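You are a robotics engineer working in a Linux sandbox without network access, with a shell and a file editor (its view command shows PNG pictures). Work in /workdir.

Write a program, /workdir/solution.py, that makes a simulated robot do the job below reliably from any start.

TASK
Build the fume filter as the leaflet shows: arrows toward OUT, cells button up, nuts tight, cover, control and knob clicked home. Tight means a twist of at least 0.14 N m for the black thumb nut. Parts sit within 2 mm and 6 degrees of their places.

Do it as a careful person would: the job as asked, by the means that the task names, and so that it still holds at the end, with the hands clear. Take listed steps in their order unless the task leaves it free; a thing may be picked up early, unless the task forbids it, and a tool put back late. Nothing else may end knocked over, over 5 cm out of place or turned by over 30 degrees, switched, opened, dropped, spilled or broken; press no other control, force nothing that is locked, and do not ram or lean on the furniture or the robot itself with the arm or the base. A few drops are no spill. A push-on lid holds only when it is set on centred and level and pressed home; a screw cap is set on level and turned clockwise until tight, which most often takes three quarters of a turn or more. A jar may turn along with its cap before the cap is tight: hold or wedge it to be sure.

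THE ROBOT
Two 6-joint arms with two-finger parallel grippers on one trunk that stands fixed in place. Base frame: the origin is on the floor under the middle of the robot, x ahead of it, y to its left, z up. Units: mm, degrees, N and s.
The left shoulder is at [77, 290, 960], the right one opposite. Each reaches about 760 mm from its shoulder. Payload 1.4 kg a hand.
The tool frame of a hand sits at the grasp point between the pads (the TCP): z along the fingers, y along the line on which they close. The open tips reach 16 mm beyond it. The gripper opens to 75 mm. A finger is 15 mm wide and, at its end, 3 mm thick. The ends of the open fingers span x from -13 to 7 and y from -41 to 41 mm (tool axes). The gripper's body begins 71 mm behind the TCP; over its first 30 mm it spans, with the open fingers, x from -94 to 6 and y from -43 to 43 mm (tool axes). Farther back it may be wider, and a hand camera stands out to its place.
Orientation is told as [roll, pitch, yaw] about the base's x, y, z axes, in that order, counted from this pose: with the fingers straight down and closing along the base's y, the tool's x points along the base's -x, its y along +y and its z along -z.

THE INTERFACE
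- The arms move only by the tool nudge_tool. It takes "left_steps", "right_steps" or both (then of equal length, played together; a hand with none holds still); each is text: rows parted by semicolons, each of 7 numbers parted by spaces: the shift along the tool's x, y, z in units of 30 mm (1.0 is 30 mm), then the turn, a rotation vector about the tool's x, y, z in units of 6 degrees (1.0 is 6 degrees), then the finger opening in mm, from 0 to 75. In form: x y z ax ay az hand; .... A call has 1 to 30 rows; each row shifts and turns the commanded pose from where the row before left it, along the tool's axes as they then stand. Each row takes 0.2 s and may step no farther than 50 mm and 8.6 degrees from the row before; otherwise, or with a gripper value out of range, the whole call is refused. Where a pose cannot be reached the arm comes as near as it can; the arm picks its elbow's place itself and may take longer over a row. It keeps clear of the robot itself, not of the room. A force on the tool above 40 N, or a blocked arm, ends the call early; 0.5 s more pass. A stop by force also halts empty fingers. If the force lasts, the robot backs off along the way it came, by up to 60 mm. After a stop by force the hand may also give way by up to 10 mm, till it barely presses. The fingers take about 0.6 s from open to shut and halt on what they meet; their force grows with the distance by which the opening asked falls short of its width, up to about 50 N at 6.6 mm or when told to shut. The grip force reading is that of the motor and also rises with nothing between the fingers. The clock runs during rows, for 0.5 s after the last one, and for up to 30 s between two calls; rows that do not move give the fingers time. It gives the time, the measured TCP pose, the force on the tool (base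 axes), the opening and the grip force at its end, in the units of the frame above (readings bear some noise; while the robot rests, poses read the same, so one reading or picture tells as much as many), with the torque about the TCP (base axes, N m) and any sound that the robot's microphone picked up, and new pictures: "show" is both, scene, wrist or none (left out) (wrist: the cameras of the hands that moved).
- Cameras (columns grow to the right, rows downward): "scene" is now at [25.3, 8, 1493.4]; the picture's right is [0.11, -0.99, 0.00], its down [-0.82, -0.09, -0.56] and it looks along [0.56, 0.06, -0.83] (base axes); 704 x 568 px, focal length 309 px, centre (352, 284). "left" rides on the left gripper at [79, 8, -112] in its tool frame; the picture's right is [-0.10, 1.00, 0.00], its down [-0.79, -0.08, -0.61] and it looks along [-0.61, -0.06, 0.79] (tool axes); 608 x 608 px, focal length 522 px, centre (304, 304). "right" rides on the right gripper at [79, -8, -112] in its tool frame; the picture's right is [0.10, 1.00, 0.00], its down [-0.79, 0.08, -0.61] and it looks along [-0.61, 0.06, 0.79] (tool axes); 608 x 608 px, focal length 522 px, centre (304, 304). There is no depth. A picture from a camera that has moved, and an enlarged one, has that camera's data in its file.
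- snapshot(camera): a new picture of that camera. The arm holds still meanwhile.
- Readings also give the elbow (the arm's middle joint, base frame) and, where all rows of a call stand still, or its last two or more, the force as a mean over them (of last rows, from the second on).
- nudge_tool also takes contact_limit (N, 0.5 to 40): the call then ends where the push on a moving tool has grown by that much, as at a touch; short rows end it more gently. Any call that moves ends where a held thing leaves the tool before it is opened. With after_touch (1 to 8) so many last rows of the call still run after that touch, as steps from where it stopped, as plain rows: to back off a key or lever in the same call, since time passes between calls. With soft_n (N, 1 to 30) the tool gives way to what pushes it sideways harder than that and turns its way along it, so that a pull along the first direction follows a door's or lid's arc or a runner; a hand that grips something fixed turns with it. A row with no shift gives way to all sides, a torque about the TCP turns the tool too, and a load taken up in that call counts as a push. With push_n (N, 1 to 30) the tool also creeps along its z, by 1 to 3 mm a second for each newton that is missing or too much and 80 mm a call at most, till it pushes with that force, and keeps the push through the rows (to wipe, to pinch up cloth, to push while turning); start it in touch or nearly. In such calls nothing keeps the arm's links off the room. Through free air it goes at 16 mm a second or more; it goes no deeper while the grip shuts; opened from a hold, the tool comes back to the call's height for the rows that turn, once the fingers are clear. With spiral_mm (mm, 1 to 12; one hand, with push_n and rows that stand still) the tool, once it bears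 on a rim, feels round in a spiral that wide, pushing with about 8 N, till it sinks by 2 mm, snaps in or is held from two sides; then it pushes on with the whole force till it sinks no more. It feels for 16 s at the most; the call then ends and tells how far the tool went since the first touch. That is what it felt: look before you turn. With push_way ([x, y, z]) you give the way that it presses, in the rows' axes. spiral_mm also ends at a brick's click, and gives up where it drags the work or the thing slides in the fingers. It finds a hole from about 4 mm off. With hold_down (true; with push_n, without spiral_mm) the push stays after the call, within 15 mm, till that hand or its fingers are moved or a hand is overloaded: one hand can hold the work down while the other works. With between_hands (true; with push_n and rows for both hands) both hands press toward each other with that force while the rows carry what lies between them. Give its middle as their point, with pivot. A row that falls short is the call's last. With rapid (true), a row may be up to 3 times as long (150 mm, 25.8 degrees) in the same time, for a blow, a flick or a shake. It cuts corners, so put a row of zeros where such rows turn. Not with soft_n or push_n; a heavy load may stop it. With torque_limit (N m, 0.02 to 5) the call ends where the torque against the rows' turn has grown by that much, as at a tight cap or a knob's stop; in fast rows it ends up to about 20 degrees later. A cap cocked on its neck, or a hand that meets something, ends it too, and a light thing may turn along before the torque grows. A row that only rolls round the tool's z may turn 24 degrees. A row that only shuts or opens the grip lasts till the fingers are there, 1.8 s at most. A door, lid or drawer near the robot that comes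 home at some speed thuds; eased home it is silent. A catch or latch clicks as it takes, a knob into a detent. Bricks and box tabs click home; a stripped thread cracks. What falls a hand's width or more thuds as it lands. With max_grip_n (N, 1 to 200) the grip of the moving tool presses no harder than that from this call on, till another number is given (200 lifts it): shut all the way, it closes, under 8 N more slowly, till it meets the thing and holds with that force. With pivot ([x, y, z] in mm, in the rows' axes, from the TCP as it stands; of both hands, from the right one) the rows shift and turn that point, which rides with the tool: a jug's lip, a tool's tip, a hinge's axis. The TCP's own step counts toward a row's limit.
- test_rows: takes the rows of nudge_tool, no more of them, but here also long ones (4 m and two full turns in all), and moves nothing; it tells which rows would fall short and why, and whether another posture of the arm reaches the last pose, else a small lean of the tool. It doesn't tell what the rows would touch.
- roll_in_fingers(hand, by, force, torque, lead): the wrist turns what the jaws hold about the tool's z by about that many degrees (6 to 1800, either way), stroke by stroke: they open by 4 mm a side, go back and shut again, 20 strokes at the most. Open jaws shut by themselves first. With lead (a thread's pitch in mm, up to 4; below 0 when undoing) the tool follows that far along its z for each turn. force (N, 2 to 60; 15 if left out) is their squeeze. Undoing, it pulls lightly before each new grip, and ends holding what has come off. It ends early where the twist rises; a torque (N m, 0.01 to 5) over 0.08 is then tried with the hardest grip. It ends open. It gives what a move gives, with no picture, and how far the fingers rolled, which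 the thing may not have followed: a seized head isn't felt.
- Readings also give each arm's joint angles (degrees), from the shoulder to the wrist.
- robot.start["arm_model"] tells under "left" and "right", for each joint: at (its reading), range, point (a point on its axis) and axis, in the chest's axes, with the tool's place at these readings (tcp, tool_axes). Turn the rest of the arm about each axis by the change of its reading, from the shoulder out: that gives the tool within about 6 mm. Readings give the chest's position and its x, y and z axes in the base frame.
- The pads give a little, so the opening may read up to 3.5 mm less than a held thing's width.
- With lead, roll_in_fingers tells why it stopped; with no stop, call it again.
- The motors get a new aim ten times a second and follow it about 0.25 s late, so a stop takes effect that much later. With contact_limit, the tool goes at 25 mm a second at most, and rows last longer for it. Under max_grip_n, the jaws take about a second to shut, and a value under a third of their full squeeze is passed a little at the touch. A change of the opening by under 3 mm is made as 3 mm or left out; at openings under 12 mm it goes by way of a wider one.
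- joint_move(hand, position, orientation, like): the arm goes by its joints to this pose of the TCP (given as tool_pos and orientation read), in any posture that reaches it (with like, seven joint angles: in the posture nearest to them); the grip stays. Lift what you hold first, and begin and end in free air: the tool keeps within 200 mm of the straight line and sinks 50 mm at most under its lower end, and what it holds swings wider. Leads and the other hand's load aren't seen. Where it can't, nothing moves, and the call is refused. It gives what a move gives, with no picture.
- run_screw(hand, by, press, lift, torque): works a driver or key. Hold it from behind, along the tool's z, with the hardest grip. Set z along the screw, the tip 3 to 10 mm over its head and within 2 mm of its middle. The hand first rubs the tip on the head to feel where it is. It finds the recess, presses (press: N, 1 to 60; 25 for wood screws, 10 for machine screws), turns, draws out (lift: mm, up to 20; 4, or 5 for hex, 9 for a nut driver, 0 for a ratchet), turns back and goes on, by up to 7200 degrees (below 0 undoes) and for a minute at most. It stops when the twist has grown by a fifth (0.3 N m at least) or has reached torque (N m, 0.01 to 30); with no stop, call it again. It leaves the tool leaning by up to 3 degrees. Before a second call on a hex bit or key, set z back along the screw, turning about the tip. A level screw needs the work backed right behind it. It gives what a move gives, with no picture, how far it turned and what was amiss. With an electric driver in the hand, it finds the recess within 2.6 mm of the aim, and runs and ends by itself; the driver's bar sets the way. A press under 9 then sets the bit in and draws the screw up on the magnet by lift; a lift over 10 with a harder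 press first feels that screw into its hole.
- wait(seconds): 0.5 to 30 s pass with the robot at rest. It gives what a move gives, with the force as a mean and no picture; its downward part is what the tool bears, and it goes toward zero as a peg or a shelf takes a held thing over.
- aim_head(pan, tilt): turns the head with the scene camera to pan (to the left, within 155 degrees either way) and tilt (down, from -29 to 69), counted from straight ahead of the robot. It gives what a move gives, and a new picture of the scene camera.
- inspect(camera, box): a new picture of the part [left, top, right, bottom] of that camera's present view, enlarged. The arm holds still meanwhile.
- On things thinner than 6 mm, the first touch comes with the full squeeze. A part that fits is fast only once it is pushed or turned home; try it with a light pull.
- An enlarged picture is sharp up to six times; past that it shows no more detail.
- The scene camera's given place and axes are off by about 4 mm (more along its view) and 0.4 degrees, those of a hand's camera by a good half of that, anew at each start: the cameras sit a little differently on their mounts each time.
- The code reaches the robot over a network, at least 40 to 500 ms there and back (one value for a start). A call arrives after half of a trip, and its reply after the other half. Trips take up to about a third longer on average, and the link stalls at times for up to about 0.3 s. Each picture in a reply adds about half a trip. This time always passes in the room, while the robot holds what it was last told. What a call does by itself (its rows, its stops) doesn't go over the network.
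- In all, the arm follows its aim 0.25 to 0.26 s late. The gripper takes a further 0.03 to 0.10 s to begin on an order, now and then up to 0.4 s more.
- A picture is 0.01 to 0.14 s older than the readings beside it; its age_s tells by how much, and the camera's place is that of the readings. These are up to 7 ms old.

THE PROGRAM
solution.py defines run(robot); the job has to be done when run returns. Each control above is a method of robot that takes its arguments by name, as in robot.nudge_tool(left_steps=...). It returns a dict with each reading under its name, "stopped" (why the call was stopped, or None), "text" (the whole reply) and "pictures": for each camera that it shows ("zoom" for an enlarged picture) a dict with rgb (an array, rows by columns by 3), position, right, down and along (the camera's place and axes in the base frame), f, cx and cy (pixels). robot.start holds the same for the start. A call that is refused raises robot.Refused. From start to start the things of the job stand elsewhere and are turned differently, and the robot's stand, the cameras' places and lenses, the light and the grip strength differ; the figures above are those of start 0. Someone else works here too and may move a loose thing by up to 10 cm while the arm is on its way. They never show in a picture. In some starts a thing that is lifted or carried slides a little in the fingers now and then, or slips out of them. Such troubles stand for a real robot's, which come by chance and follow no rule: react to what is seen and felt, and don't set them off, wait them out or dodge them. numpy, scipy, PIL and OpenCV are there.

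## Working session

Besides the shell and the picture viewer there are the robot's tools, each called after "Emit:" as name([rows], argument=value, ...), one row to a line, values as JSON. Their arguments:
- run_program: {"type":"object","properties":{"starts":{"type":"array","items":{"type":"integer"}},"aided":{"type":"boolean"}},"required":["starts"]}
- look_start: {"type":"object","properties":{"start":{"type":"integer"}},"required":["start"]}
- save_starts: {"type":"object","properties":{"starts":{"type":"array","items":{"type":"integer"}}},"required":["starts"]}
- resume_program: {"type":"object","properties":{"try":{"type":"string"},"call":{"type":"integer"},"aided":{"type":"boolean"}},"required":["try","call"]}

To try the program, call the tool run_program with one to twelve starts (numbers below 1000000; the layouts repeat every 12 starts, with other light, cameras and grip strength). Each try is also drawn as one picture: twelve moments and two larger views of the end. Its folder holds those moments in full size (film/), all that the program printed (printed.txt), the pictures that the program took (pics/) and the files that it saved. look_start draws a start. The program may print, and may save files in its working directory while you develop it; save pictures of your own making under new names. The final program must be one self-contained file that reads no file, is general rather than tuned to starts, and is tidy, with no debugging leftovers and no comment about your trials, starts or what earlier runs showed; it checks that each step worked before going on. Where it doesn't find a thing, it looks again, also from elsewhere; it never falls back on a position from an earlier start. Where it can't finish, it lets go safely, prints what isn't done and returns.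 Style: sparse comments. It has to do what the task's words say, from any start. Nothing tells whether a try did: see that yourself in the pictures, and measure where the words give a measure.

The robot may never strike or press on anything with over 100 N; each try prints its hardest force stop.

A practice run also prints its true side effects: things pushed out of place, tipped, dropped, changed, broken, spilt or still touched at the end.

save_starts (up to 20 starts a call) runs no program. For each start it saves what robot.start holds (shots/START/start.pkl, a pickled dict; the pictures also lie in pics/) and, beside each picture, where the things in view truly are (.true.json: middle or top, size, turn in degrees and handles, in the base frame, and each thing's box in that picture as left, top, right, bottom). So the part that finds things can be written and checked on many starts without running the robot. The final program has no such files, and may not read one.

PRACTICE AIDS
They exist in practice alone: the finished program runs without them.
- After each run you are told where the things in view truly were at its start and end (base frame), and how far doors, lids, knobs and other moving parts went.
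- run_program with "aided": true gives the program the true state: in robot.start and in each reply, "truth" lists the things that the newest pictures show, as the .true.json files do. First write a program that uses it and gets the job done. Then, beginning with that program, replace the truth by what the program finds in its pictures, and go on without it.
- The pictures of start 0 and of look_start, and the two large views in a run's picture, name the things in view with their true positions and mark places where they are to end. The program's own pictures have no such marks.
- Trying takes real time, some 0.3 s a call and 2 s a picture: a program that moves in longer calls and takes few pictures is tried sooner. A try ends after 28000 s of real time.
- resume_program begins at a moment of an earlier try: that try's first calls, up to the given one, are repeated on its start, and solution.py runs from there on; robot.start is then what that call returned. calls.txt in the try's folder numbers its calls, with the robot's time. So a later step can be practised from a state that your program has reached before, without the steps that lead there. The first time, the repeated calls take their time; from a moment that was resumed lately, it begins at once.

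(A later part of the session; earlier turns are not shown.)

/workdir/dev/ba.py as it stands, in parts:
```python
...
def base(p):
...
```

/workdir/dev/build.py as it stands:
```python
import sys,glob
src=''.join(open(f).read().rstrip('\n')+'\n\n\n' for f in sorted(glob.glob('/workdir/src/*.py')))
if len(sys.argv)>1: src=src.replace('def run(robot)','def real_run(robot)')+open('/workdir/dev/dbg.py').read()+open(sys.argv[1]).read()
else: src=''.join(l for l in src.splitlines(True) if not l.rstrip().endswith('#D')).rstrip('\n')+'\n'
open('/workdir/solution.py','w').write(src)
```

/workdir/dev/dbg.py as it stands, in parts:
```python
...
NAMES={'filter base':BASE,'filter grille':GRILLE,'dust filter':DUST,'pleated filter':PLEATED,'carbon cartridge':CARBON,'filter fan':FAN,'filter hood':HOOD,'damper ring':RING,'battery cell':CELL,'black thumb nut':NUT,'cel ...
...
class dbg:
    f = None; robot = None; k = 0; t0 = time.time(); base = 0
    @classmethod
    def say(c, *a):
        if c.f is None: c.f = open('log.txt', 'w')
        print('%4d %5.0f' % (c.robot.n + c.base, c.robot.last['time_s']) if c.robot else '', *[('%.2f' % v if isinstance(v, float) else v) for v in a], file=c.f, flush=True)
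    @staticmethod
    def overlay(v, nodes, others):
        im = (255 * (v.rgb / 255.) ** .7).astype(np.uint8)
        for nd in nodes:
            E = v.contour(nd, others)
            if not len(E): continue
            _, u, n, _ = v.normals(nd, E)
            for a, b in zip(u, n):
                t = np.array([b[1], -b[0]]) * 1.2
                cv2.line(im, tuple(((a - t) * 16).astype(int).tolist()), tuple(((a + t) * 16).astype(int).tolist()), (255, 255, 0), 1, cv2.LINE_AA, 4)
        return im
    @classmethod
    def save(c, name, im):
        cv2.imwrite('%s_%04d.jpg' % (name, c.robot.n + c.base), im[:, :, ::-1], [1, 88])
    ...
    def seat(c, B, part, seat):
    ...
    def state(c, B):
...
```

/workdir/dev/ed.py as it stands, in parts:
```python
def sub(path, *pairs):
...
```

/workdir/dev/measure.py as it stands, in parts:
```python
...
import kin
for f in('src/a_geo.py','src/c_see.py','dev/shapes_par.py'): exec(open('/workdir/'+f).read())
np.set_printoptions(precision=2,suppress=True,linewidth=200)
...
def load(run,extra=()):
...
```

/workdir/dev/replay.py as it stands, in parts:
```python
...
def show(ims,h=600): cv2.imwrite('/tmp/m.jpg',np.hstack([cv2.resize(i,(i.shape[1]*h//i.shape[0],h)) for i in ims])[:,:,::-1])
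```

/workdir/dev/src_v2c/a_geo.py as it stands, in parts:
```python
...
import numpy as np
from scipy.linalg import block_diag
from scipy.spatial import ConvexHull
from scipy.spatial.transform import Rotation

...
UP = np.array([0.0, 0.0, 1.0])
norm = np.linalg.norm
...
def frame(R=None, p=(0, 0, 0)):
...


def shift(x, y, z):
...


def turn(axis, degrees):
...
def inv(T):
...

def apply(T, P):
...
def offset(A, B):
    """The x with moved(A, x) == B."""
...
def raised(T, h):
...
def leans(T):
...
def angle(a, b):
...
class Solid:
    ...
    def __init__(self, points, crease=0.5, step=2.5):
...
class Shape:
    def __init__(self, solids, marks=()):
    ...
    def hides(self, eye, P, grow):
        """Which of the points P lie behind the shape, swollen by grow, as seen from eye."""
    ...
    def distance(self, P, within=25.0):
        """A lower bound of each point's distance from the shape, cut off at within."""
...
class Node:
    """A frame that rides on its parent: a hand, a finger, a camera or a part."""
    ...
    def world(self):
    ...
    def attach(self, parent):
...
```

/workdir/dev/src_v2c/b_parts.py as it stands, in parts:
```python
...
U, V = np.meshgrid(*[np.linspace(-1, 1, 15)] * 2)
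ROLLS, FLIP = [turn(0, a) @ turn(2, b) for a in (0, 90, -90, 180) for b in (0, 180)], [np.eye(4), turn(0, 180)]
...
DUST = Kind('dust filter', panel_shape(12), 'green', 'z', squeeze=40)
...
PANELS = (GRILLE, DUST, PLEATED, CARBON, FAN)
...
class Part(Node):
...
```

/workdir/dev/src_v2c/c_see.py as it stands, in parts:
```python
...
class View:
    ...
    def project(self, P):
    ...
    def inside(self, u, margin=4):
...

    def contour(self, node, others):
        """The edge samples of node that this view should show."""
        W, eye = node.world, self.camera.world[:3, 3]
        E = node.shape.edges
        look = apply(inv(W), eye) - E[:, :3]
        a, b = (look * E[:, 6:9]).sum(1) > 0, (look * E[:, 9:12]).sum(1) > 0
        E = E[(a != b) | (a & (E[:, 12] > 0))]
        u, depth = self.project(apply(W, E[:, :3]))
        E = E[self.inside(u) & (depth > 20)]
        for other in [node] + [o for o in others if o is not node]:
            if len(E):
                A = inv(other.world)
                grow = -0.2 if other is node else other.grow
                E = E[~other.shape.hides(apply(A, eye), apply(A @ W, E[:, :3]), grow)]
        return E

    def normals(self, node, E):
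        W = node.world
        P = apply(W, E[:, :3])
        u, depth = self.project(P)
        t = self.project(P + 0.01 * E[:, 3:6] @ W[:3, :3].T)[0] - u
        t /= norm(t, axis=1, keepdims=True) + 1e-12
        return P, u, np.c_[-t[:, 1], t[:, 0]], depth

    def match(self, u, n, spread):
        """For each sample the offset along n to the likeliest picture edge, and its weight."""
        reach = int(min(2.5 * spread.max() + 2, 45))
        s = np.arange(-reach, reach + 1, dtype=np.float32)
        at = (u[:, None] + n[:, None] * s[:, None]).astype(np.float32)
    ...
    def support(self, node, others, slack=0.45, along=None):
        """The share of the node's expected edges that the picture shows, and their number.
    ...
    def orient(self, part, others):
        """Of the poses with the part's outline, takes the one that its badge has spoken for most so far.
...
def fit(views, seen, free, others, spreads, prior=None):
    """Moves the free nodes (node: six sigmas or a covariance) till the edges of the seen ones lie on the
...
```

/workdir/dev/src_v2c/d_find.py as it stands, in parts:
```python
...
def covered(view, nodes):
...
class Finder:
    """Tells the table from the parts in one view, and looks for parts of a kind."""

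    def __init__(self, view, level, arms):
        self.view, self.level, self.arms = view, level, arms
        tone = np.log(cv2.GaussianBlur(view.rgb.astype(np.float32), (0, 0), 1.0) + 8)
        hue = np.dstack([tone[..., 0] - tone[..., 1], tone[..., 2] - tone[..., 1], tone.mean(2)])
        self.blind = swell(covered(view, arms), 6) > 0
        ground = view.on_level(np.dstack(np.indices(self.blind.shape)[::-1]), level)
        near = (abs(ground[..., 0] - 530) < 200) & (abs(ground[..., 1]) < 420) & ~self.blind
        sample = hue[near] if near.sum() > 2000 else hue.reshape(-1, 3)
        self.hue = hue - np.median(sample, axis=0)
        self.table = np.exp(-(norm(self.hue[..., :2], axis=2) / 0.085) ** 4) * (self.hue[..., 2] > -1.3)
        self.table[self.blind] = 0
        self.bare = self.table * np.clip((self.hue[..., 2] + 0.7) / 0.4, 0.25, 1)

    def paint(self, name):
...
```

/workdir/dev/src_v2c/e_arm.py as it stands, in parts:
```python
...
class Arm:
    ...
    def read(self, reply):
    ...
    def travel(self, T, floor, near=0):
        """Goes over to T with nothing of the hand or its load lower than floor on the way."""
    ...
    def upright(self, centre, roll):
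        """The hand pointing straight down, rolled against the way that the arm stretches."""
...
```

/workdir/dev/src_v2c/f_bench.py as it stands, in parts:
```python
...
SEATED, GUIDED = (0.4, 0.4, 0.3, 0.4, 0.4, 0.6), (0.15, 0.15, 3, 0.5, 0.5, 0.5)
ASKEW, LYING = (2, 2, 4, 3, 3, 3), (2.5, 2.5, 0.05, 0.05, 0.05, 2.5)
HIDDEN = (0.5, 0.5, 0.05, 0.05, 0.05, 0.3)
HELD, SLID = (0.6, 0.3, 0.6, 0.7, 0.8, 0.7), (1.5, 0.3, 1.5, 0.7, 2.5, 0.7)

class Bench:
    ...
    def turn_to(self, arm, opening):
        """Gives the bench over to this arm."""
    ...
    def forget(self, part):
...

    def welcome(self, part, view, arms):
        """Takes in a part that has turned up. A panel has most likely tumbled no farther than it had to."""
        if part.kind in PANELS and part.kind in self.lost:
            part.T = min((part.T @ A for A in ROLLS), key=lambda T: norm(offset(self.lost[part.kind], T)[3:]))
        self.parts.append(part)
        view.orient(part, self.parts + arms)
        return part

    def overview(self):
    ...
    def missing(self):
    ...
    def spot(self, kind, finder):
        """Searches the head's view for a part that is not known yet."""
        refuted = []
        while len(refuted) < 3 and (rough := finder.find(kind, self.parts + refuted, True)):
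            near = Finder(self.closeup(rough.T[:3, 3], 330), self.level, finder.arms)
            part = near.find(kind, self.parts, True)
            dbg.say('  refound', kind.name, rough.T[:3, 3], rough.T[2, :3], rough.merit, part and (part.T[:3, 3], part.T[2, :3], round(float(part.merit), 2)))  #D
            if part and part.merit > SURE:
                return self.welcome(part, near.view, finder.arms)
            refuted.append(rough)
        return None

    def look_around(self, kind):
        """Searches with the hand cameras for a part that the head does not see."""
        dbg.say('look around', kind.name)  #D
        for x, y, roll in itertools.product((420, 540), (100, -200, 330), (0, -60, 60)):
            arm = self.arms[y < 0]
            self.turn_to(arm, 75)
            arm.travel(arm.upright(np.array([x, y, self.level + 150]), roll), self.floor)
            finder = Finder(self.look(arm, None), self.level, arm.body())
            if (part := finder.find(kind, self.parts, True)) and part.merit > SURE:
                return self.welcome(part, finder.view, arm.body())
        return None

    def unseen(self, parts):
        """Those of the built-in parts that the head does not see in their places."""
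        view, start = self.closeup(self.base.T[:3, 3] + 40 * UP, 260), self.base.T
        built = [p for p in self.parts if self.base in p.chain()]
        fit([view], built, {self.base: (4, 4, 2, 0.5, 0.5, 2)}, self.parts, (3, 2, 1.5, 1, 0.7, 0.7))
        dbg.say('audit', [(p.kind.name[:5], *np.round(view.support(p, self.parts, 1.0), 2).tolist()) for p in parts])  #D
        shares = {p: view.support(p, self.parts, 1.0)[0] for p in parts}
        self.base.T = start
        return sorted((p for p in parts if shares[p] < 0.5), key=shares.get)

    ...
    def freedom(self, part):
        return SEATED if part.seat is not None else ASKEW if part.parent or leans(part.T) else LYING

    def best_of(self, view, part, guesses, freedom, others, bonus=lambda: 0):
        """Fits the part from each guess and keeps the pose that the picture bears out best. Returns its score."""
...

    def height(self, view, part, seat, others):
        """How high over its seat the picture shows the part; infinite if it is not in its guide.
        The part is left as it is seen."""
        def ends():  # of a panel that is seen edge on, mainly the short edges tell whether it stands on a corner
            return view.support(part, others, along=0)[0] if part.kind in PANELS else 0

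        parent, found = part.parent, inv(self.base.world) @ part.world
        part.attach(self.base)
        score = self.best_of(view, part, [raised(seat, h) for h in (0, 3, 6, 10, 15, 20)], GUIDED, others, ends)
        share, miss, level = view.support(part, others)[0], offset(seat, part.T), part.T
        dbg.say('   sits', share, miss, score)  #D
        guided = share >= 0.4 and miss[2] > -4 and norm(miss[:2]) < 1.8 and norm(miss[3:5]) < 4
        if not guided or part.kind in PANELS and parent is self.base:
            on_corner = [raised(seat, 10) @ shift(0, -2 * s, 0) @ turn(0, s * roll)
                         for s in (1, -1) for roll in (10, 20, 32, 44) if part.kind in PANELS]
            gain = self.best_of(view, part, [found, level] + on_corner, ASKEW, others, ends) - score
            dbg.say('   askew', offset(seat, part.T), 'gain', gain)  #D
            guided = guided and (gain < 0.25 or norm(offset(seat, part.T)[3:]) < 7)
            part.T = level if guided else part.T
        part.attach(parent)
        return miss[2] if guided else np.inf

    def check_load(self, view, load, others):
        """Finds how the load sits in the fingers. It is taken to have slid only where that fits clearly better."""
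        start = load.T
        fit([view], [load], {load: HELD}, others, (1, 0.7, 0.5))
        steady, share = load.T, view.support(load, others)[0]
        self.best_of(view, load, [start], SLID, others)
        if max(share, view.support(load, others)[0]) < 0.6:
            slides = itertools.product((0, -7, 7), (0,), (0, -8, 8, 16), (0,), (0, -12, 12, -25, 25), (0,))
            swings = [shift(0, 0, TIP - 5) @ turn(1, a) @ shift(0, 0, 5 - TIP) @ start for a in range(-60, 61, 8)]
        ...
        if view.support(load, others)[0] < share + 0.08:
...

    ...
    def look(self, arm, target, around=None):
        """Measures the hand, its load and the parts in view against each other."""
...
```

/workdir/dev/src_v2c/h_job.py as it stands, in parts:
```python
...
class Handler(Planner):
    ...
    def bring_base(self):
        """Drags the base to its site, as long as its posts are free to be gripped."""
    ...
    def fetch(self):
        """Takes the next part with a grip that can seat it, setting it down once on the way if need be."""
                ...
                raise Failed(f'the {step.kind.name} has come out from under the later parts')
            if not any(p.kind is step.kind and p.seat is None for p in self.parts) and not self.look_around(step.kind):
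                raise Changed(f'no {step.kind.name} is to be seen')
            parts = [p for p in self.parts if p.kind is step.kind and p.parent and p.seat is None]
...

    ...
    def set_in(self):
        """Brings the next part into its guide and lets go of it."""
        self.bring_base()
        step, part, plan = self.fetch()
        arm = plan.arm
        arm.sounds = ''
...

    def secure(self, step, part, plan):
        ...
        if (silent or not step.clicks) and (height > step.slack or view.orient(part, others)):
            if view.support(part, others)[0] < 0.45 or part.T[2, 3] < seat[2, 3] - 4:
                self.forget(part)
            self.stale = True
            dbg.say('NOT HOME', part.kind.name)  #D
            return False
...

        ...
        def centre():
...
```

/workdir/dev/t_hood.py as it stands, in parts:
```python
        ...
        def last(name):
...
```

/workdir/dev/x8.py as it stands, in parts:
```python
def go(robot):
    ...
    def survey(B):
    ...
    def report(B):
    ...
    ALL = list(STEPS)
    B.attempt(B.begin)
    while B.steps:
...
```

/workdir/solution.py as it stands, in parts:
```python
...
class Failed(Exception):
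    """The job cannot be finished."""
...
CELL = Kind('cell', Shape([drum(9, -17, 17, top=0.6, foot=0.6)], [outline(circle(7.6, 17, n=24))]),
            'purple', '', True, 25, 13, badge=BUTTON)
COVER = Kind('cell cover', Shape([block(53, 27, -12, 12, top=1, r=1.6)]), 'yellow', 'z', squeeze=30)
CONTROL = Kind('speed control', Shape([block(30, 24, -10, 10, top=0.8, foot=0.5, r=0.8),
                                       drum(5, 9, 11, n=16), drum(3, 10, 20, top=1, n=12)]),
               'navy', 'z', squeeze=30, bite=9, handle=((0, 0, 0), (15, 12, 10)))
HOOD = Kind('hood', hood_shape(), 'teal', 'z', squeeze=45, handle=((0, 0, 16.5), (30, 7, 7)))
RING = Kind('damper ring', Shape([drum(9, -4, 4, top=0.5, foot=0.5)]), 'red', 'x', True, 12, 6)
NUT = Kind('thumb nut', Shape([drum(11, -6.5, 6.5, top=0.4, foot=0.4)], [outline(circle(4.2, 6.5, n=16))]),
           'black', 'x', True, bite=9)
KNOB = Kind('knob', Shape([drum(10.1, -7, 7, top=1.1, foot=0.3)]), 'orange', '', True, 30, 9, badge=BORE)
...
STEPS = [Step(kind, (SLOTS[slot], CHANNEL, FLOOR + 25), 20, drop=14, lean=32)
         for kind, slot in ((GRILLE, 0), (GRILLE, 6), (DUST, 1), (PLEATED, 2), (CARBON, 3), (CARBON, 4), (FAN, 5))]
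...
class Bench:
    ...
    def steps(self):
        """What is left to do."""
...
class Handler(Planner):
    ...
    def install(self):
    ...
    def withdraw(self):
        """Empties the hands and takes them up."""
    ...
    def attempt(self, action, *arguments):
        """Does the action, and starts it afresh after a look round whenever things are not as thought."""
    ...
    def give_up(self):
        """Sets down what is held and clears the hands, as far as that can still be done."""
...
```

View /tmp/m.jpg

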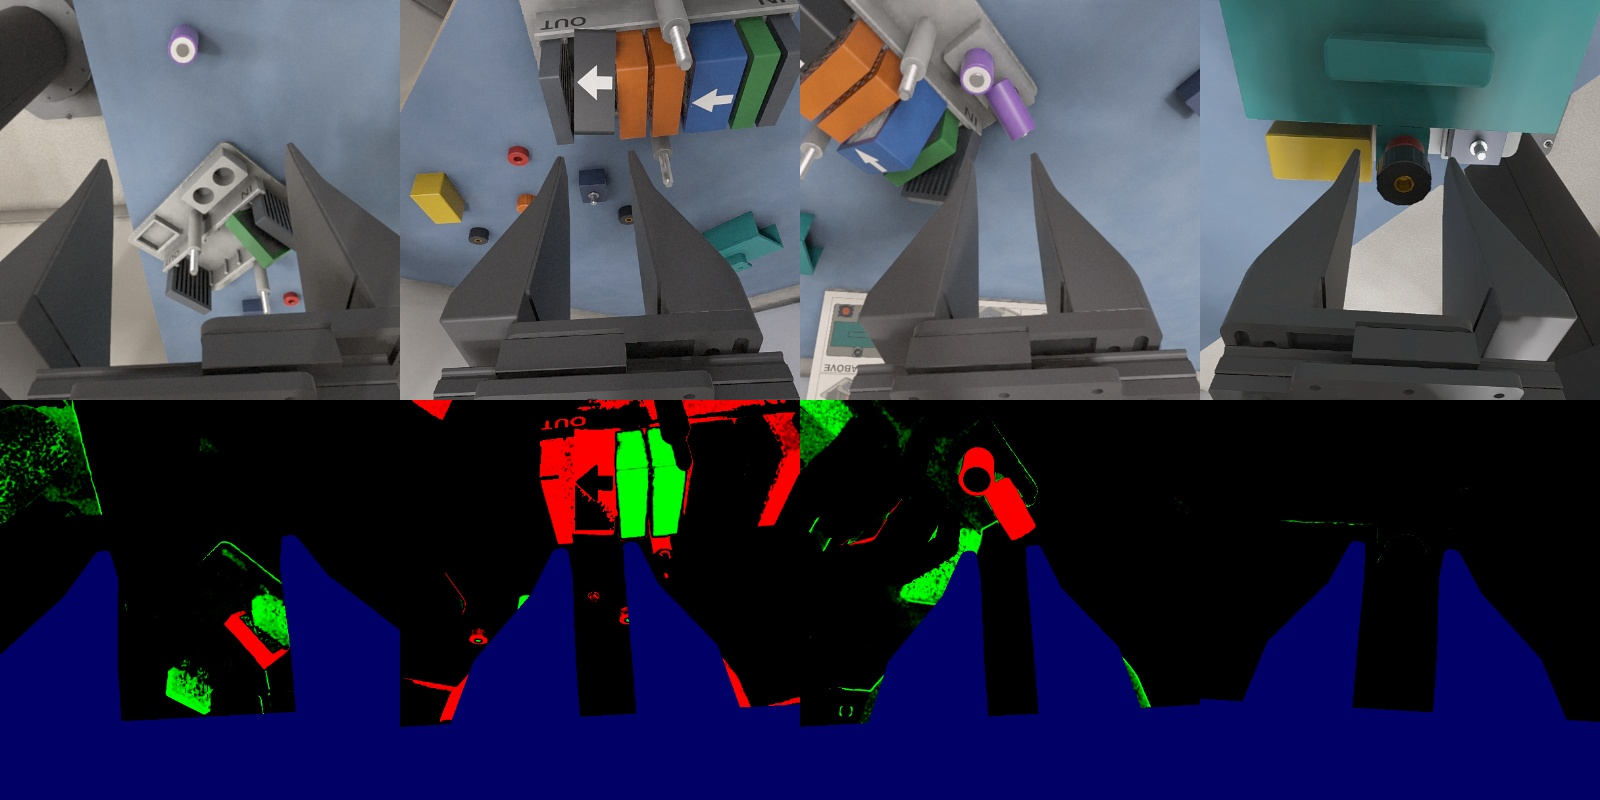

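```bash
cd /workdir; cat > /tmp/p.py <<'E'
exec(open('/workdir/dev/ed.py').read())
sub('src/a_geo.py','from scipy.linalg import block_diag\n','from scipy.linalg import block_diag\nfrom scipy.ndimage import map_coordinates, uniform_filter\n')
sub('src/c_see.py',
'''    def contour(self, node, others):
''','''    def shows(self, P, others):
        """Which of the points are in the picture and not behind one of the others."""
        u, depth = self.project(P)
        shown, eye = self.inside(u) & (depth > 20), self.camera.world[:3, 3]
        for other in others:
            if shown.any():
                A = inv(other.world)
                shown[shown] = ~other.shape.hides(apply(A, eye), apply(A, P[shown]), other.grow)
        return shown

    def contour(self, node, others):
''',
'''        u, depth = self.project(apply(W, E[:, :3]))
        E = E[self.inside(u) & (depth > 20)]
        for other in [node] + [o for o in others if o is not node]:
            if len(E):
                A = inv(other.world)
                grow = -0.2 if other is node else other.grow
                E = E[~other.shape.hides(apply(A, eye), apply(A @ W, E[:, :3]), grow)]
        return E
''','''        return E[self.shows(apply(W, E[:, :3]), [node] + [o for o in others if o is not node])]
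''',
'''        u, depth = self.project(P)
        shown = self.inside(u) & (depth > 20)
        for other in others:
            A = inv(other.world)
            shown &= ~other.shape.hides(apply(A, eye), apply(A, P), other.grow)
        if shown.mean() < 0.95 or angle(W[:3, :3] @ badge.normal, eye - P.mean(0)) > 72:
            return None
        return badge.rate(cv2.remap(self.tone, u.reshape(*U.shape, 2).astype(np.float32), None, cv2.INTER_LINEAR))
''','''        if self.shows(P, others).mean() < 0.95 or angle(W[:3, :3] @ badge.normal, eye - P.mean(0)) > 72:
            return None
        u = self.project(P)[0].reshape(*U.shape, 2)
        return badge.rate(cv2.remap(self.tone, u.astype(np.float32), None, cv2.INTER_LINEAR))
''')
sub('src/d_find.py',
'''    def __init__(self, view, level, arms):
''','''    def __init__(self, view, level, arms, known=()):
''',
'''(abs(ground[..., 1]) < 420) & ~self.blind
''','''(abs(ground[..., 1]) < 420) & ~self.blind
        near &= covered(view, known) == 0
''')
s=open('src/d_find.py').read().rstrip('\n')+'''


VOXEL = 3
VOXELS = VOXEL * np.moveaxis(np.mgrid[-40:41, -36:37, :35], 0, -1)  # the room round the base


def evidence(finders, kind, base, known):
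    """For each voxel, how far the views agree that it lies in a part of this kind."""
    P = apply(base.world, VOXELS).reshape(-1, 3)
    total = np.zeros(len(P))
    for finder in finders:
        vote = (1.5 * finder.paint(kind.colour) - 0.5 - 1.5 * finder.bare) * ~finder.blind
        shown = finder.view.shows(P, known)
        x, y = finder.view.project(P[shown])[0].round().astype(int).T
        total[shown] += vote[y, x]
    return total.reshape(VOXELS.shape[:3])


def fillings(kind, field, n=300):
    """Poses on the base in which a part holds much of the evidence, climbed to from random ones. The best first."""
    def held(R, centres):
        P = np.einsum('nij,mj->nmi', R.as_matrix(), body) + centres[:, None] - VOXELS[0, 0, 0]
        return map_coordinates(field, np.moveaxis(P, -1, 0) / VOXEL, order=1, cval=-2).mean(1)

    rng = np.random.default_rng(0)
    body = rng.uniform(kind.shape.low, kind.shape.high, (900, 3))
    body = body[kind.shape.distance(body) < 0][:250]
    odds = np.maximum(uniform_filter(field, int(kind.size.min() / VOXEL)), 0.01).ravel() ** 3
    centres = VOXELS.reshape(-1, 3)[rng.choice(len(odds), n, p=odds / odds.sum())].astype(float)
    R = Rotation.from_quat(rng.normal(size=(n, 4)))
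    scores = held(R, centres)
    for step in np.geomspace(1, 0.1, 100):
        turned = Rotation.from_rotvec(rng.normal(0, 0.5 * step, (n, 3))) * R
        shifted = centres + rng.normal(0, 6 * step, (n, 3))
        better = (new := held(turned, shifted)) > scores
        R = Rotation.from_quat(np.where(better[:, None], turned.as_quat(), R.as_quat()))
        centres[better], scores[better] = shifted[better], new[better]
    dbg.say('  fillings', np.sort(scores)[::-1][[0, 5, 20, 100]])  #D
    return [frame(R[k].as_matrix(), centres[k]) for k in np.argsort(-scores) if scores[k] > 0]
'''
open('src/d_find.py','w').write(s)
sub('src/f_bench.py',
'''    def unseen(self, parts):
''','''    def study(self, kind):
        """Looks at the base from four sides for a part that has come to lie on it."""
        finders = []
        for arm, roll in zip(np.repeat(self.arms, 2), (-80, 0, 0, 80)):
            self.turn_to(arm, 75)
            arm.travel(arm.upright(self.base.T[:3, 3] + 135 * UP, roll) @ shift(30, 0, 0), self.floor)
            finders.append(Finder(self.look(arm, self.base), self.level, arm.body(), self.parts))
            finders[-1].view.camera = Node(inv(self.base.T) @ arm.camera.world, self.base)
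        dbg.study(self, kind, finders)  #D
        self.locate(kind, finders)

    def locate(self, kind, finders):
        views, part, results = [f.view for f in finders], Part(kind, np.eye(4)), []
        part.parent = self.base
        guesses = fillings(kind, evidence(finders, kind, self.base, self.parts))
        for part.T in [inv(self.base.T) @ self.lost[kind]] + guesses[:8] + guesses[8:120:8]:
            fit(views, [part], {part: (3, 3, 3, 6, 6, 6)}, self.parts, (4, 3, 3, 2, 2, 1.5, 1, 0.7, 0.5))
            shares, counts = np.array([view.support(part, self.parts) for view in views]).T
            results.append((shares @ counts / (counts.sum() + 30), part.T))
        merit, part.T = max(results, key=lambda r: r[0])
        dbg.say('  studied', kind.name, merit, part.T[:3, 3], part.T[2, :3], np.array([r[0] for r in results]) * 10)  #D
        if merit > 0.45:
            self.welcome(part, views, [])

    def unseen(self, parts):
''',
'''    def welcome(self, part, view, arms):
''','''    def welcome(self, part, views, arms):
''',
'''key=lambda T: norm(offset(self.lost[part.kind], T)[3:]))
        self.parts.append(part)
        view.orient(part, self.parts + arms)
''','''key=lambda T: norm(offset(self.lost[part.kind], T)[3:]))
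        self.parts.append(part)
        for view in views:
            view.orient(part, self.parts + arms)
''',
'''            part.T = min((part.T @ A for A in ROLLS), key=lambda T: norm(offset(self.lost[part.kind], T)[3:]))
''','''            part.T = part.T @ min(ROLLS, key=lambda A: norm(offset(self.lost[part.kind], part.world @ A)[3:]))
''',
'self.welcome(part, near.view, finder.arms)','self.welcome(part, [near.view], finder.arms)',
'self.welcome(part, finder.view, arm.body())','self.welcome(part, [finder.view], arm.body())',
'''ASKEW, LYING = (2, 2, 4, 3, 3, 3), (2.5, 2.5, 0.05, 0.05, 0.05, 2.5)
HIDDEN = (0.5, 0.5, 0.05, 0.05, 0.05, 0.3)
''','''ASKEW, LYING = (2, 2, 4, 3, 3, 3), (2.5, 2.5, 0.05, 0.05, 0.05, 2.5)
HIDDEN = (0.5, 0.5, 0.05, 0.05, 0.05, 0.3)
''',
'return SEATED if part.seat is not None else ASKEW if part.parent or leans(part.T) else LYING',
'return SEATED if part.parent else ASKEW if leans(part.T) else LYING')
s=open('src/f_bench.py').read()
a=s.index('    def height(self'); b=s.index('    def check_load')
s=s[:a]+'''    def height(self, view, part, seat, others):
        """How high over its seat the picture shows the part; infinite if it is not in its guide."""
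        def ends():  # of a panel that is seen edge on, mainly the short edges tell whether it stands on a corner
            return view.support(part, others, along=0)[0] if part.kind in PANELS else 0

        parent, before = part.parent, inv(self.base.world) @ part.world
        part.attach(self.base)
        score = self.best_of(view, part, [raised(seat, h) for h in (0, 3, 6, 10, 15, 20)], GUIDED, others, ends)
        share, miss, level = view.support(part, others)[0], offset(seat, part.T), part.T
        dbg.say('   sits', share, miss, score)  #D
        guided = share >= 0.4 and miss[2] > -4 and norm(miss[:2]) < 1.8 and norm(miss[3:5]) < 4
        if guided and part.kind in PANELS and parent is self.base:
            on_corner = [raised(seat, 10) @ shift(0, -2 * s, 0) @ turn(0, s * roll)
                         for s in (1, -1) for roll in (10, 20, 32, 44)]
            gain = self.best_of(view, part, [level] + on_corner, ASKEW, others, ends) - score
            dbg.say('   askew', offset(seat, part.T), 'gain', gain)  #D
            guided = gain < 0.25 or norm(offset(seat, part.T)[3:]) < 7
        part.T = level if guided else before
        part.attach(parent)
        return miss[2] if guided else np.inf

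'''+s[b:]
open('src/f_bench.py','w').write(s)
sub('src/h_job.py',
'''            if not any(p.kind is step.kind and p.seat is None for p in self.parts) and not self.look_around(step.kind):
''','''            if step.kind in self.missing() and step.kind in self.lost:
                if norm(self.lost[step.kind][:2, 3] - self.base.T[:2, 3]) < 150:
                    self.study(step.kind)
            if not any(p.kind is step.kind and p.seat is None for p in self.parts) and not self.look_around(step.kind):
''',
'''        self.bring_base()
        step, part, plan = self.fetch()
''','''        for part in [p for p in self.parts if p.parent and p.seat is None]:
            self.forget(part)
        self.bring_base()
        step, part, plan = self.fetch()
''',
'''            if view.support(part, others)[0] < 0.45 or part.T[2, 3] < seat[2, 3] - 4:
                self.forget(part)
            self.stale = True
''','''            self.stale = True
''')
s=open('dev/dbg.py').read()
s=s.replace('''    @classmethod
    def mark(''','''    @classmethod
    def study(c, B, kind, finders):
        T = c.robot.truth or []; b = [t for t in T if t['name'] == 'filter base']; true = []
        if b:
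            W = inv(shift(*b[0]['centre'][:2], 740) @ turn(2, b[0]['yaw']))
            true = [(apply(W, t['centre']).round().tolist(), t['tilt']) for t in T if NAMES.get(t['name']) is kind and norm(apply(W, t['centre'])[:2]) < 140]
        c.say('STUDY', kind.name, true)
        pickle.dump(dict(S=c.state(B), kind=kind.name, true=true, lost=B.lost[kind], views=[(dict(rgb=cv2.imencode('.png', f.view.rgb)[1], f=f.view.f, cx=f.view.centre[0] + .5, cy=f.view.centre[1] + .5), f.view.camera.T, f.blind) for f in finders]), open('y_%04d.pkl' % (c.robot.n + c.base), 'wb'))
    @classmethod
    def mark(''')
open('dev/dbg.py','w').write(s)
E
python /tmp/p.py
cat > /tmp/g.py <<'E'
exec(open('/workdir/dev/t_seat.py').read())
dbg.look=classmethod(lambda *a:None)
def test(run,ns,kind):
    F=[]
    for n in ns:
        B,args=load(f'runs/{run}/k_{n:04d}.pkl'); dbg.f=io.StringIO(); arm=args[0]
        for p in [p for p in B.parts if p.kind is kind and p.seat is None and norm(p.world[:2,3]-B.base.T[:2,3])<100]: B.parts.remove(p)
        v=B.look(arm,B.base); F.append(Finder(v,B.level,arm.body(),B.parts)); v.camera=Node(inv(B.base.T)@arm.camera.world)
    for f in F: f.view.camera.parent=B.base
    B.lost[kind]=B.base.T; dbg.f=sys.stdout; t=time.time(); B.locate(kind,F); print(time.time()-t)
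    return [dbg.overlay(f.view,[B.parts[-1]],B.parts) for f in F]
show(test('054_start203',(267,277,280,286),DUST),400)
E
python /tmp/g.py
```

```text
 286     0   fillings [2.  1.9 1.9 1.7]
 286     0   studied dust filter 0.53 [-42.4   9.2  40.1] [ 0.   0.7 -0.7] [1.2 5.3 5.3 3.3 5.3 5.3 2.7 5.2 5.3 5.3 2.9 3.1 5.3 5.3 3.1 5.3 3.7 2.  2.  2.9 2.  5.3 2.9]
4.937848091125488
```

View /tmp/m.jpg

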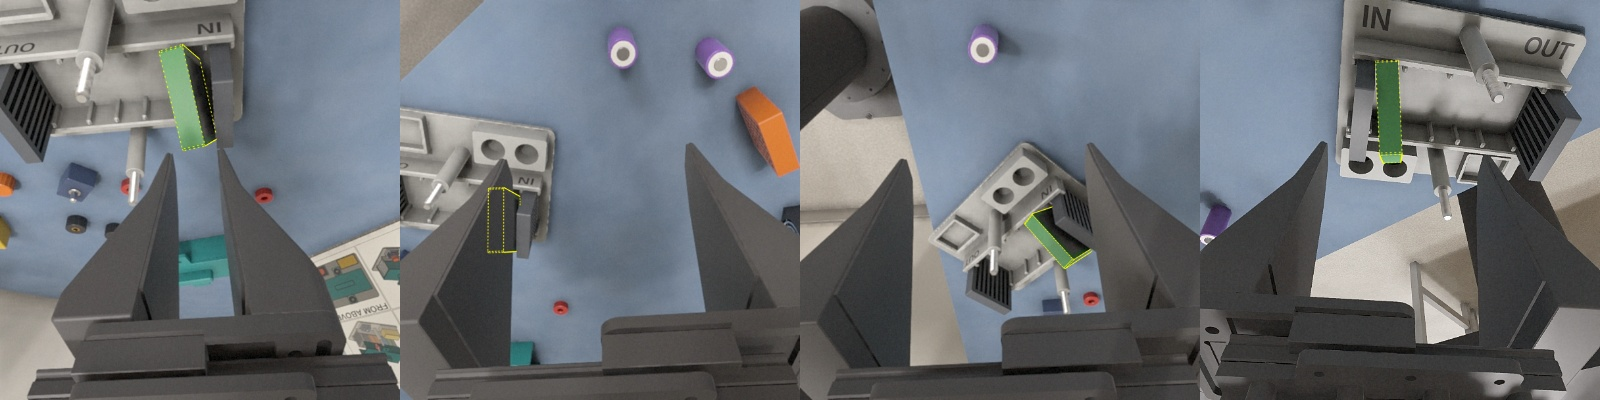

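```bash
cd /workdir; python - <<'E'
s=open('dev/x8.py').read()
a=s.index('    B.attempt(B.begin)')
s=s[:a]+'''    def attempt(B, action, *arguments):
        for k in range(4):
            try:
                if k: B.withdraw(); B.survey()
                return action(*arguments)
            except B.mishaps as change:
                dbg.say('CHANGED', change if isinstance(change, Changed) else traceback.format_exc()); reason = change
        raise Failed(reason)
    Handler.attempt = attempt
    STEPS[:] = [s for s in STEPS if s.kind not in PANELS]
    B.attempt(B.begin)
    while B.steps and robot.last['time_s'] < 3000:
        step = B.steps[0]
        doom[:] = ['fall'] if rng.random() < 0.85 else []
        try:
            part = B.install(); part.tight = True
            dbg.say('DONE', step.kind.name)
        except Failed as e:
            dbg.say('GAVE UP', step.kind.name, e); print('gave up', step.kind.name, e)
            B.give_up(); report(B)
            skip = {CELL: (CELL, COVER), CONTROL: (CONTROL, KNOB), HOOD: (HOOD, RING, NUT), RING: (RING, NUT)}.get(step.kind, (step.kind,))
            STEPS[:] = [s for s in STEPS if s.kind not in skip or any(p.step is s for p in B.parts)]
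'''
open('dev/x10.py','w').write(s)
E
python dev/build.py dev/x10.py && python -c "import ast;ast.parse(open('solution.py').read())"
```

```text
(no output)
```

Emit:
run_program(starts=[204,205,209,214], aided=true)

```text
start 204: the program ran to its end; ended at 2118 s after 978 calls; force stops 0; side effects: none; picture: runs/055_start204/film.png
truly, at the start (base frame, mm): filter base middle [560.0, -7.0, 780.0], turned -68.0 degrees; filter grille middle [443.0, 383.0, 765.0], turned -81.0 degrees; dust filter middle [397.0, 202.0, 765.0], turned -67.0 degrees; pleated filter middle [569.0, 238.0, 765.0], turned -84.0 degrees; carbon cartridge middle [483.0, 264.0, 765.0], turned -98.0 degrees; carbon cartridge middle [561.0, 144.0, 765.0], turned -89.0 degrees; filter fan middle [566.0, 301.0, 765.0], turned -94.0 degrees; filter grille middle [691.0, 122.0, 765.0], turned -123.0 degrees; filter hood middle [627.0, -223.0, 764.0], turned -95.0 degrees; battery cell middle [508.0, 199.0, 758.0], turned -125.0 degrees; damper ring middle [515.0, -175.0, 744.0], turned -91.0 degrees; battery cell middle [376.0, 69.0, 758.0], turned -62.0 degrees; black thumb nut middle [442.0, -256.0, 747.0], turned -81.0 degrees; black thumb nut middle [557.0, -337.0, 747.0], turned -113.0 degrees; cell cover middle [431.0, -197.0, 752.0], turned -59.0 degrees; speed control middle [411.0, -72.0, 755.0], turned -115.0 degrees
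truly, at the end (base frame, mm): filter base middle [432.0, -63.0, 780.0], turned -131.0 degrees; filter grille middle [443.0, 383.0, 765.0], turned -81.0 degrees; dust filter middle [397.0, 202.0, 765.0], turned -67.0 degrees; pleated filter middle [569.0, 238.0, 765.0], turned -84.0 degrees; carbon cartridge middle [483.0, 264.0, 765.0], turned -98.0 degrees; carbon cartridge middle [561.0, 144.0, 765.0], turned -89.0 degrees; filter fan middle [566.0, 301.0, 765.0], turned -94.0 degrees; filter grille middle [691.0, 122.0, 765.0], turned -123.0 degrees; filter hood middle [440.0, -71.0, 790.0], turned -131.0 degrees; damper ring middle [472.0, -97.0, 805.0], turned -146.0 degrees; damper ring middle [408.0, -43.0, 805.0], turned -69.0 degrees; black thumb nut middle [471.0, -98.0, 821.0], turned 146.0 degrees; black thumb nut middle [408.0, -43.0, 821.0], turned -154.0 degrees; cell cover middle [424.0, -1.0, 773.0], turned 47.0 degrees; speed control middle [374.0, -71.0, 758.0], turned -131.0 degrees; speed knob middle [485.0, -211.0, 747.0], turned -81.0 degrees
gave up speed control the speed control was not gripped

start 205: the program ran to its end; ended at 2719 s after 1259 calls; force stops 0; side effects: fume nut on the floor; picture: runs/055_start205/film.png
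truly, at the start (base frame, mm): filter base middle [580.0, 36.0, 780.0], turned -77.0 degrees; filter grille middle [383.0, 222.0, 765.0], turned -60.0 degrees; dust filter middle [473.0, 168.0, 765.0], turned -123.0 degrees; pleated filter middle [589.0, 388.0, 765.0], turned -116.0 degrees; carbon cartridge middle [495.0, 252.0, 765.0], turned -62.0 degrees; carbon cartridge middle [585.0, 185.0, 765.0], turned -65.0 degrees; filter fan middle [539.0, 310.0, 765.0], turned -121.0 degrees; filter grille middle [728.0, 240.0, 765.0], turned -65.0 degrees; filter hood middle [634.0, -168.0, 764.0], turned -77.0 degrees; damper ring middle [520.0, -166.0, 744.0], turned -65.0 degrees; battery cell middle [380.0, 75.0, 758.0], turned -77.0 degrees; damper ring middle [528.0, -254.0, 744.0], turned -116.0 degrees; battery cell middle [466.0, 44.0, 758.0], turned -63.0 degrees; black thumb nut middle [636.0, -320.0, 747.0], turned -67.0 degrees; black thumb nut middle [585.0, -307.0, 747.0], turned -87.0 degrees; cell cover middle [405.0, -289.0, 752.0], turned -98.0 degrees
truly, at the end (base frame, mm): filter base middle [425.0, -54.0, 780.0], turned -133.0 degrees; filter grille middle [383.0, 222.0, 765.0], turned -60.0 degrees; dust filter middle [473.0, 168.0, 765.0], turned -123.0 degrees; pleated filter middle [589.0, 388.0, 765.0], turned -116.0 degrees; carbon cartridge middle [495.0, 252.0, 765.0], turned -62.0 degrees; carbon cartridge middle [585.0, 185.0, 765.0], turned -65.0 degrees; filter fan middle [539.0, 310.0, 765.0], turned -121.0 degrees; filter grille middle [728.0, 240.0, 765.0], turned -65.0 degrees; filter hood middle [432.0, -60.0, 790.0], turned -133.0 degrees; damper ring middle [464.0, -89.0, 805.0], turned -28.0 degrees; damper ring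 middle [402.0, -31.0, 805.0], turned -73.0 degrees; battery cell middle [411.0, -1.0, 764.0], turned -26.0 degrees; black thumb nut middle [354.0, 38.0, 6.0], turned 57.0 degrees; black thumb nut middle [463.0, -89.0, 821.0], turned -100.0 degrees; cell cover middle [405.0, -289.0, 752.0], turned -98.0 degrees; speed control middle [365.0, -62.0, 765.0], turned -42.0 degrees
gave up cell the cell cannot be reached
gave up speed control no speed control is to be seen
gave up thumb nut no thumb nut is to be seen

start 209: the program ran to its end; ended at 1264 s after 625 calls; force stops 0; side effects: none; picture: runs/055_start209/film.png
truly, at the start (base frame, mm): filter base middle [555.0, 21.0, 780.0], turned -59.0 degrees; filter grille middle [588.0, 335.0, 765.0], turned -75.0 degrees; dust filter middle [414.0, 207.0, 765.0], turned -108.0 degrees; pleated filter middle [658.0, 330.0, 765.0], turned -87.0 degrees; carbon cartridge middle [455.0, 289.0, 765.0], turned -56.0 degrees; carbon cartridge middle [560.0, 242.0, 765.0], turned -96.0 degrees; filter fan middle [666.0, 181.0, 765.0], turned -74.0 degrees; filter grille middle [735.0, 252.0, 765.0], turned -65.0 degrees; filter hood middle [692.0, -213.0, 764.0], turned -94.0 degrees; battery cell middle [557.0, 156.0, 758.0], turned -57.0 degrees; battery cell middle [473.0, 159.0, 758.0], turned -120.0 degrees; black thumb nut middle [576.0, -280.0, 747.0], turned -65.0 degrees; black thumb nut middle [398.0, -313.0, 747.0], turned -65.0 degrees; cell cover middle [469.0, -318.0, 752.0], turned -77.0 degrees; speed control middle [385.0, -71.0, 755.0], turned -99.0 degrees; speed knob middle [375.0, -17.0, 747.0], turned -112.0 degrees
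truly, at the end (base frame, mm): 
gave up hood the base is not where it was
gave up knob the base is not where it was

start 214: the program ran to its end; ended at 3355 s after 1732 calls; force stops 0; side effects: fume knob on the floor; fume ring is still touched; picture: runs/055_start214/film.png
truly, at the start (base frame, mm): filter base middle [618.0, -9.0, 780.0], turned -94.0 degrees; filter grille middle [447.0, 368.0, 765.0], turned -66.0 degrees; dust filter middle [421.0, 208.0, 765.0], turned -59.0 degrees; pleated filter middle [582.0, 391.0, 765.0], turned -104.0 degrees; carbon cartridge middle [457.0, 292.0, 765.0], turned -95.0 degrees; carbon cartridge middle [595.0, 242.0, 765.0], turned -107.0 degrees; filter fan middle [575.0, 289.0, 765.0], turned -103.0 degrees; filter grille middle [679.0, 137.0, 765.0], turned -92.0 degrees; filter hood middle [642.0, -186.0, 764.0], turned -102.0 degrees; damper ring middle [446.0, -69.0, 744.0], turned -114.0 degrees; battery cell middle [397.0, 54.0, 758.0], turned -71.0 degrees; damper ring middle [470.0, -137.0, 744.0], turned -112.0 degrees; battery cell middle [427.0, 154.0, 758.0], turned -117.0 degrees; black thumb nut middle [422.0, -352.0, 747.0], turned -95.0 degrees; cell cover middle [406.0, -246.0, 752.0], turned -118.0 degrees; speed control middle [401.0, -130.0, 755.0], turned -85.0 degrees
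truly, at the end (base frame, mm): filter base middle [427.0, -63.0, 780.0], turned -134.0 degrees; filter grille middle [447.0, 368.0, 765.0], turned -66.0 degrees; dust filter middle [421.0, 208.0, 765.0], turned -59.0 degrees; pleated filter middle [582.0, 391.0, 765.0], turned -104.0 degrees; carbon cartridge middle [457.0, 292.0, 765.0], turned -95.0 degrees; carbon cartridge middle [595.0, 242.0, 765.0], turned -107.0 degrees; filter fan middle [575.0, 289.0, 765.0], turned -103.0 degrees; filter grille middle [679.0, 137.0, 765.0], turned -92.0 degrees; filter hood middle [434.0, -70.0, 790.0], turned -135.0 degrees; battery cell middle [414.0, -19.0, 770.0], turned -21.0 degrees; damper ring middle [404.0, -40.0, 805.0], turned -88.0 degrees; battery cell middle [427.0, 154.0, 758.0], turned -117.0 degrees; black thumb nut middle [464.0, -99.0, 821.0], turned -92.0 degrees; black thumb nut middle [403.0, -41.0, 815.0], turned -31.0 degrees; cell cover middle [406.0, -246.0, 752.0], turned -118.0 degrees; speed control middle [363.0, -63.0, 761.0], turned -134.0 degrees
gave up cell the cell cannot be reached
gave up thumb nut the thumb nut does not stay in its place
gave up knob no knob is to be seen
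```

```bash
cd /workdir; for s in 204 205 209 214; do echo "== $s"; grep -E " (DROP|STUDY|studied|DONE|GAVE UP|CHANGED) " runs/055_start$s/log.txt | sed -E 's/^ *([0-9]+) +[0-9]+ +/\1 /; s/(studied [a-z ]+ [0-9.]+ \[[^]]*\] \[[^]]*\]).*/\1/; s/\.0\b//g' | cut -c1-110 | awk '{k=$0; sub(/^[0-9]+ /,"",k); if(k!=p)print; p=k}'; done
```

```text
== 204
58 CHANGED the cell cover is not where it was
166 CHANGED the base is not where it was
216 DONE cell
232 DROP fall cell 27.19 [-1.7  0.4]
381 DONE cell
402 DROP fall cell cover 16.57 [-4.4 -2. ]
427 DONE cell cover
447 DROP fall speed control 28.15 [-3.1  0.2]
477 STUDY speed control [([46, -39, 22], 90)]
477 studied speed control 0.40 [ 45.4 -44.3  21. ] [-0.3 -1.   0. ]
541 CHANGED no speed control is to be seen
563 STUDY speed control [([46, -39, 22], 90)]
563 studied speed control 0.39 [ 45.6 -43.6  20.9] [-0.3 -1.  -0.1]
627 CHANGED no speed control is to be seen
649 STUDY speed control [([46, -39, 22], 90)]
649 studied speed control 0.54 [ 45.5 -43.6  21. ] [-0.3  1.   0. ]
664 CHANGED the speed control was not gripped
688 STUDY speed control [([45, -39, 18], 90)]
688 studied speed control 0.57 [ 44.1 -44.2  17.4] [-0.  1.  0.]
701 CHANGED the speed control was not gripped
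701 GAVE UP speed control the speed control was not gripped
765 DONE hood
782 DROP fall damper ring 8.30 [ 0.8 -1.3]
792 DONE damper ring
810 DROP fall damper ring 20.84 [-1.8  0.8]
819 DONE damper ring
839 DROP fall thumb nut 23.39 [0.4 1. ]
868 STUDY thumb nut [([-2, 36, 72], 30)]
868 studied thumb nut 0.58 [-1.7 36.2 71.9] [ 0.2 -0.5  0.8]
892 CHANGED the ring is not seen on its post
956 DONE thumb nut
971 DROP fall thumb nut 24.51 [2.1 1.5]
978 DONE thumb nut
== 205
126 DROP fall cell 22.01 [0.6 1. ]
182 DONE cell
190 CHANGED the cell is not where it was
280 DROP fall cell 28.67 [-1.5  0.1]
310 STUDY cell [([-45, 14, 15], 90), ([-29, -46, 24], 0)]
310 studied cell 0.62 [-44.2  14.2  14.8] [ 0.9 -0.4  0. ]
310 GAVE UP cell the cell cannot be reached
331 DROP fall speed control 25.24 [-2.3  2.2]
364 STUDY speed control []
364 studied speed control 0.41 [ 42.2 -38.7  24.4] [0.7 0.7 0. ]
428 CHANGED no speed control is to be seen
450 STUDY speed control []
450 studied speed control 0.39 [ 42.4 -38.7  24.3] [-0.7 -0.7  0. ]
514 CHANGED no speed control is to be seen
536 STUDY speed control []
536 studied speed control 0.26 [ 43.2 -38.8  24. ] [-0.6  0.7 -0.3]
600 CHANGED no speed control is to be seen
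622 STUDY speed control []
622 studied speed control 0.34 [ 42.3 -38.8  24.1] [-0.7  0.7  0. ]
686 CHANGED no speed control is to be seen
686 GAVE UP speed control no speed control is to be seen
711 DROP fall hood 8.88 [ 0.9 -1.6]
718 DONE hood
735 DROP fall damper ring 6.06 [ 0.8 -0.6]
790 DONE damper ring
812 DROP fall damper ring 18.83 [0.7 0.5]
821 DONE damper ring
837 DROP fall thumb nut 8.34 [-0.3 -0.5]
845 DONE thumb nut
896 DROP fall thumb nut 28.59 [-0.4  0.9]
928 STUDY thumb nut [([-0, 52, 81], 0)]
928 studied thumb nut 0.44 [-50.3 -26.1  16.1] [-0.3 -1.   0. ]
992 CHANGED no thumb nut is to be seen
1015 STUDY thumb nut [([-0, 52, 81], 0)]
1015 studied thumb nut 0.43 [-50.5 -26.1  16.2] [0.9 0.4 0. ]
1079 CHANGED no thumb nut is to be seen
1102 STUDY thumb nut [([-0, 52, 81], 0)]
1102 studied thumb nut 0.44 [-50.6 -26.1  15.8] [0.8 0.6 0. ]
1166 CHANGED no thumb nut is to be seen
1191 STUDY thumb nut [([-0, 52, 81], 0)]
1191 studied thumb nut 0.31 [-54.  -26.2  14.9] [ 0.5 -0.8  0.1]
1255 CHANGED no thumb nut is to be seen
1255 GAVE UP thumb nut no thumb nut is to be seen
== 209
178 DONE cell
203 DROP fall cell 27.28 [-1.7  2.3]
233 STUDY cell [([-45, -22, 36], 52), ([-29, -47, 24], 0)]
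233 studied cell 0.68 [-44.8 -22.6  35.3] [ 0.8 -0.   0.6]
312 DONE cell
333 DROP fall cell cover 15.12 [2.8 1.3]
355 DONE cell cover
393 DONE speed control
469 DROP fall hood 21.29 [-2.5  0.1]
476 CHANGED the base is not where it was
540 GAVE UP hood the base is not where it was
557 CHANGED the damper ring is not where it was
583 DROP fall knob 7.03 [-1.9  0.7]
591 CHANGED the base is not where it was
621 GAVE UP knob the base is not where it was
== 214
201 DROP fall cell 13.08 [1.2 1. ]
231 STUDY cell [([-22, -39, 30], 69)]
231 studied cell 0.65 [-22.7 -39.9  29.4] [0.6 0.7 0.4]
231 GAVE UP cell the cell cannot be reached
251 DROP fall speed control 12.64 [-0.9  0.5]
277 DONE speed control
300 DROP fall hood 23.50 [-3.2 -2.9]
329 STUDY hood [([23, 15, 47], 4)]
329 studied hood 0.53 [22.4 15.5 47.7] [ 0.  -0.1  1. ]
376 DONE hood
391 DROP fall damper ring 14.92 [1.1 1.6]
438 DONE damper ring
462 DROP fall damper ring 13.91 [-1.4  0.9]
495 STUDY damper ring [([-1, 52, 65], 0)]
495 studied damper ring 0.64 [-0.5 52.2 64.7] [-0. -0.  1.]
538 DONE damper ring
625 DROP fall thumb nut 27.39 [-2.2  0.3]
654 STUDY thumb nut [([17, 29, 67], 180)]
654 studied thumb nut 0.42 [-47.2 -26.   20.4] [ 0.9 -0.5  0. ]
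695 DONE thumb nut
718 STUDY thumb nut [([0, 52, 81], 0), ([21, 29, 67], 180)]
718 studied thumb nut 0.60 [20.9 29.1 66.7] [-0.1  0.1  1. ]
817 STUDY thumb nut [([0, 52, 81], 0), ([1, -33, 75], 180)]
817 studied thumb nut 0.64 [  0.2 -32.7  74.3] [ 0. -0.  1.]
840 CHANGED the ring is not seen on its post
918 STUDY thumb nut [([0, 52, 81], 0), ([0, -32, 75], 180)]
918 studied thumb nut 0.63 [ -0.3 -32.2  74.1] [0. 0. 1.]
1070 STUDY thumb nut [([0, 52, 81], 0), ([2, -33, 75], 180)]
1070 studied thumb nut 0.63 [  0.9 -33.1  74.3] [-0.  0.  1.]
1096 GAVE UP thumb nut the thumb nut does not stay in its place
1187 DROP fall knob 7.66 [-0.  1.]
1217 STUDY knob []
1217 studied knob 0.16 [ 40.2 -42.5  32.6] [ 0.1 -0.1  1. ]
1281 CHANGED no knob is to be seen
1366 STUDY knob []
1366 studied knob 0.19 [ 39.1 -41.7  32.2] [ 0.1 -0.   1. ]
1430 CHANGED no knob is to be seen
1515 STUDY knob []
1515 studied knob 0.18 [ 40.1 -42.2  31. ] [ 0.1 -0.1  1. ]
1579 CHANGED no knob is to be seen
1664 STUDY knob []
1664 studied knob 0.16 [ 39.6 -42.6  33.2] [ 0.2 -0.2  0.9]
1728 CHANGED no knob is to be seen
1728 GAVE UP knob no knob is to be seen
```

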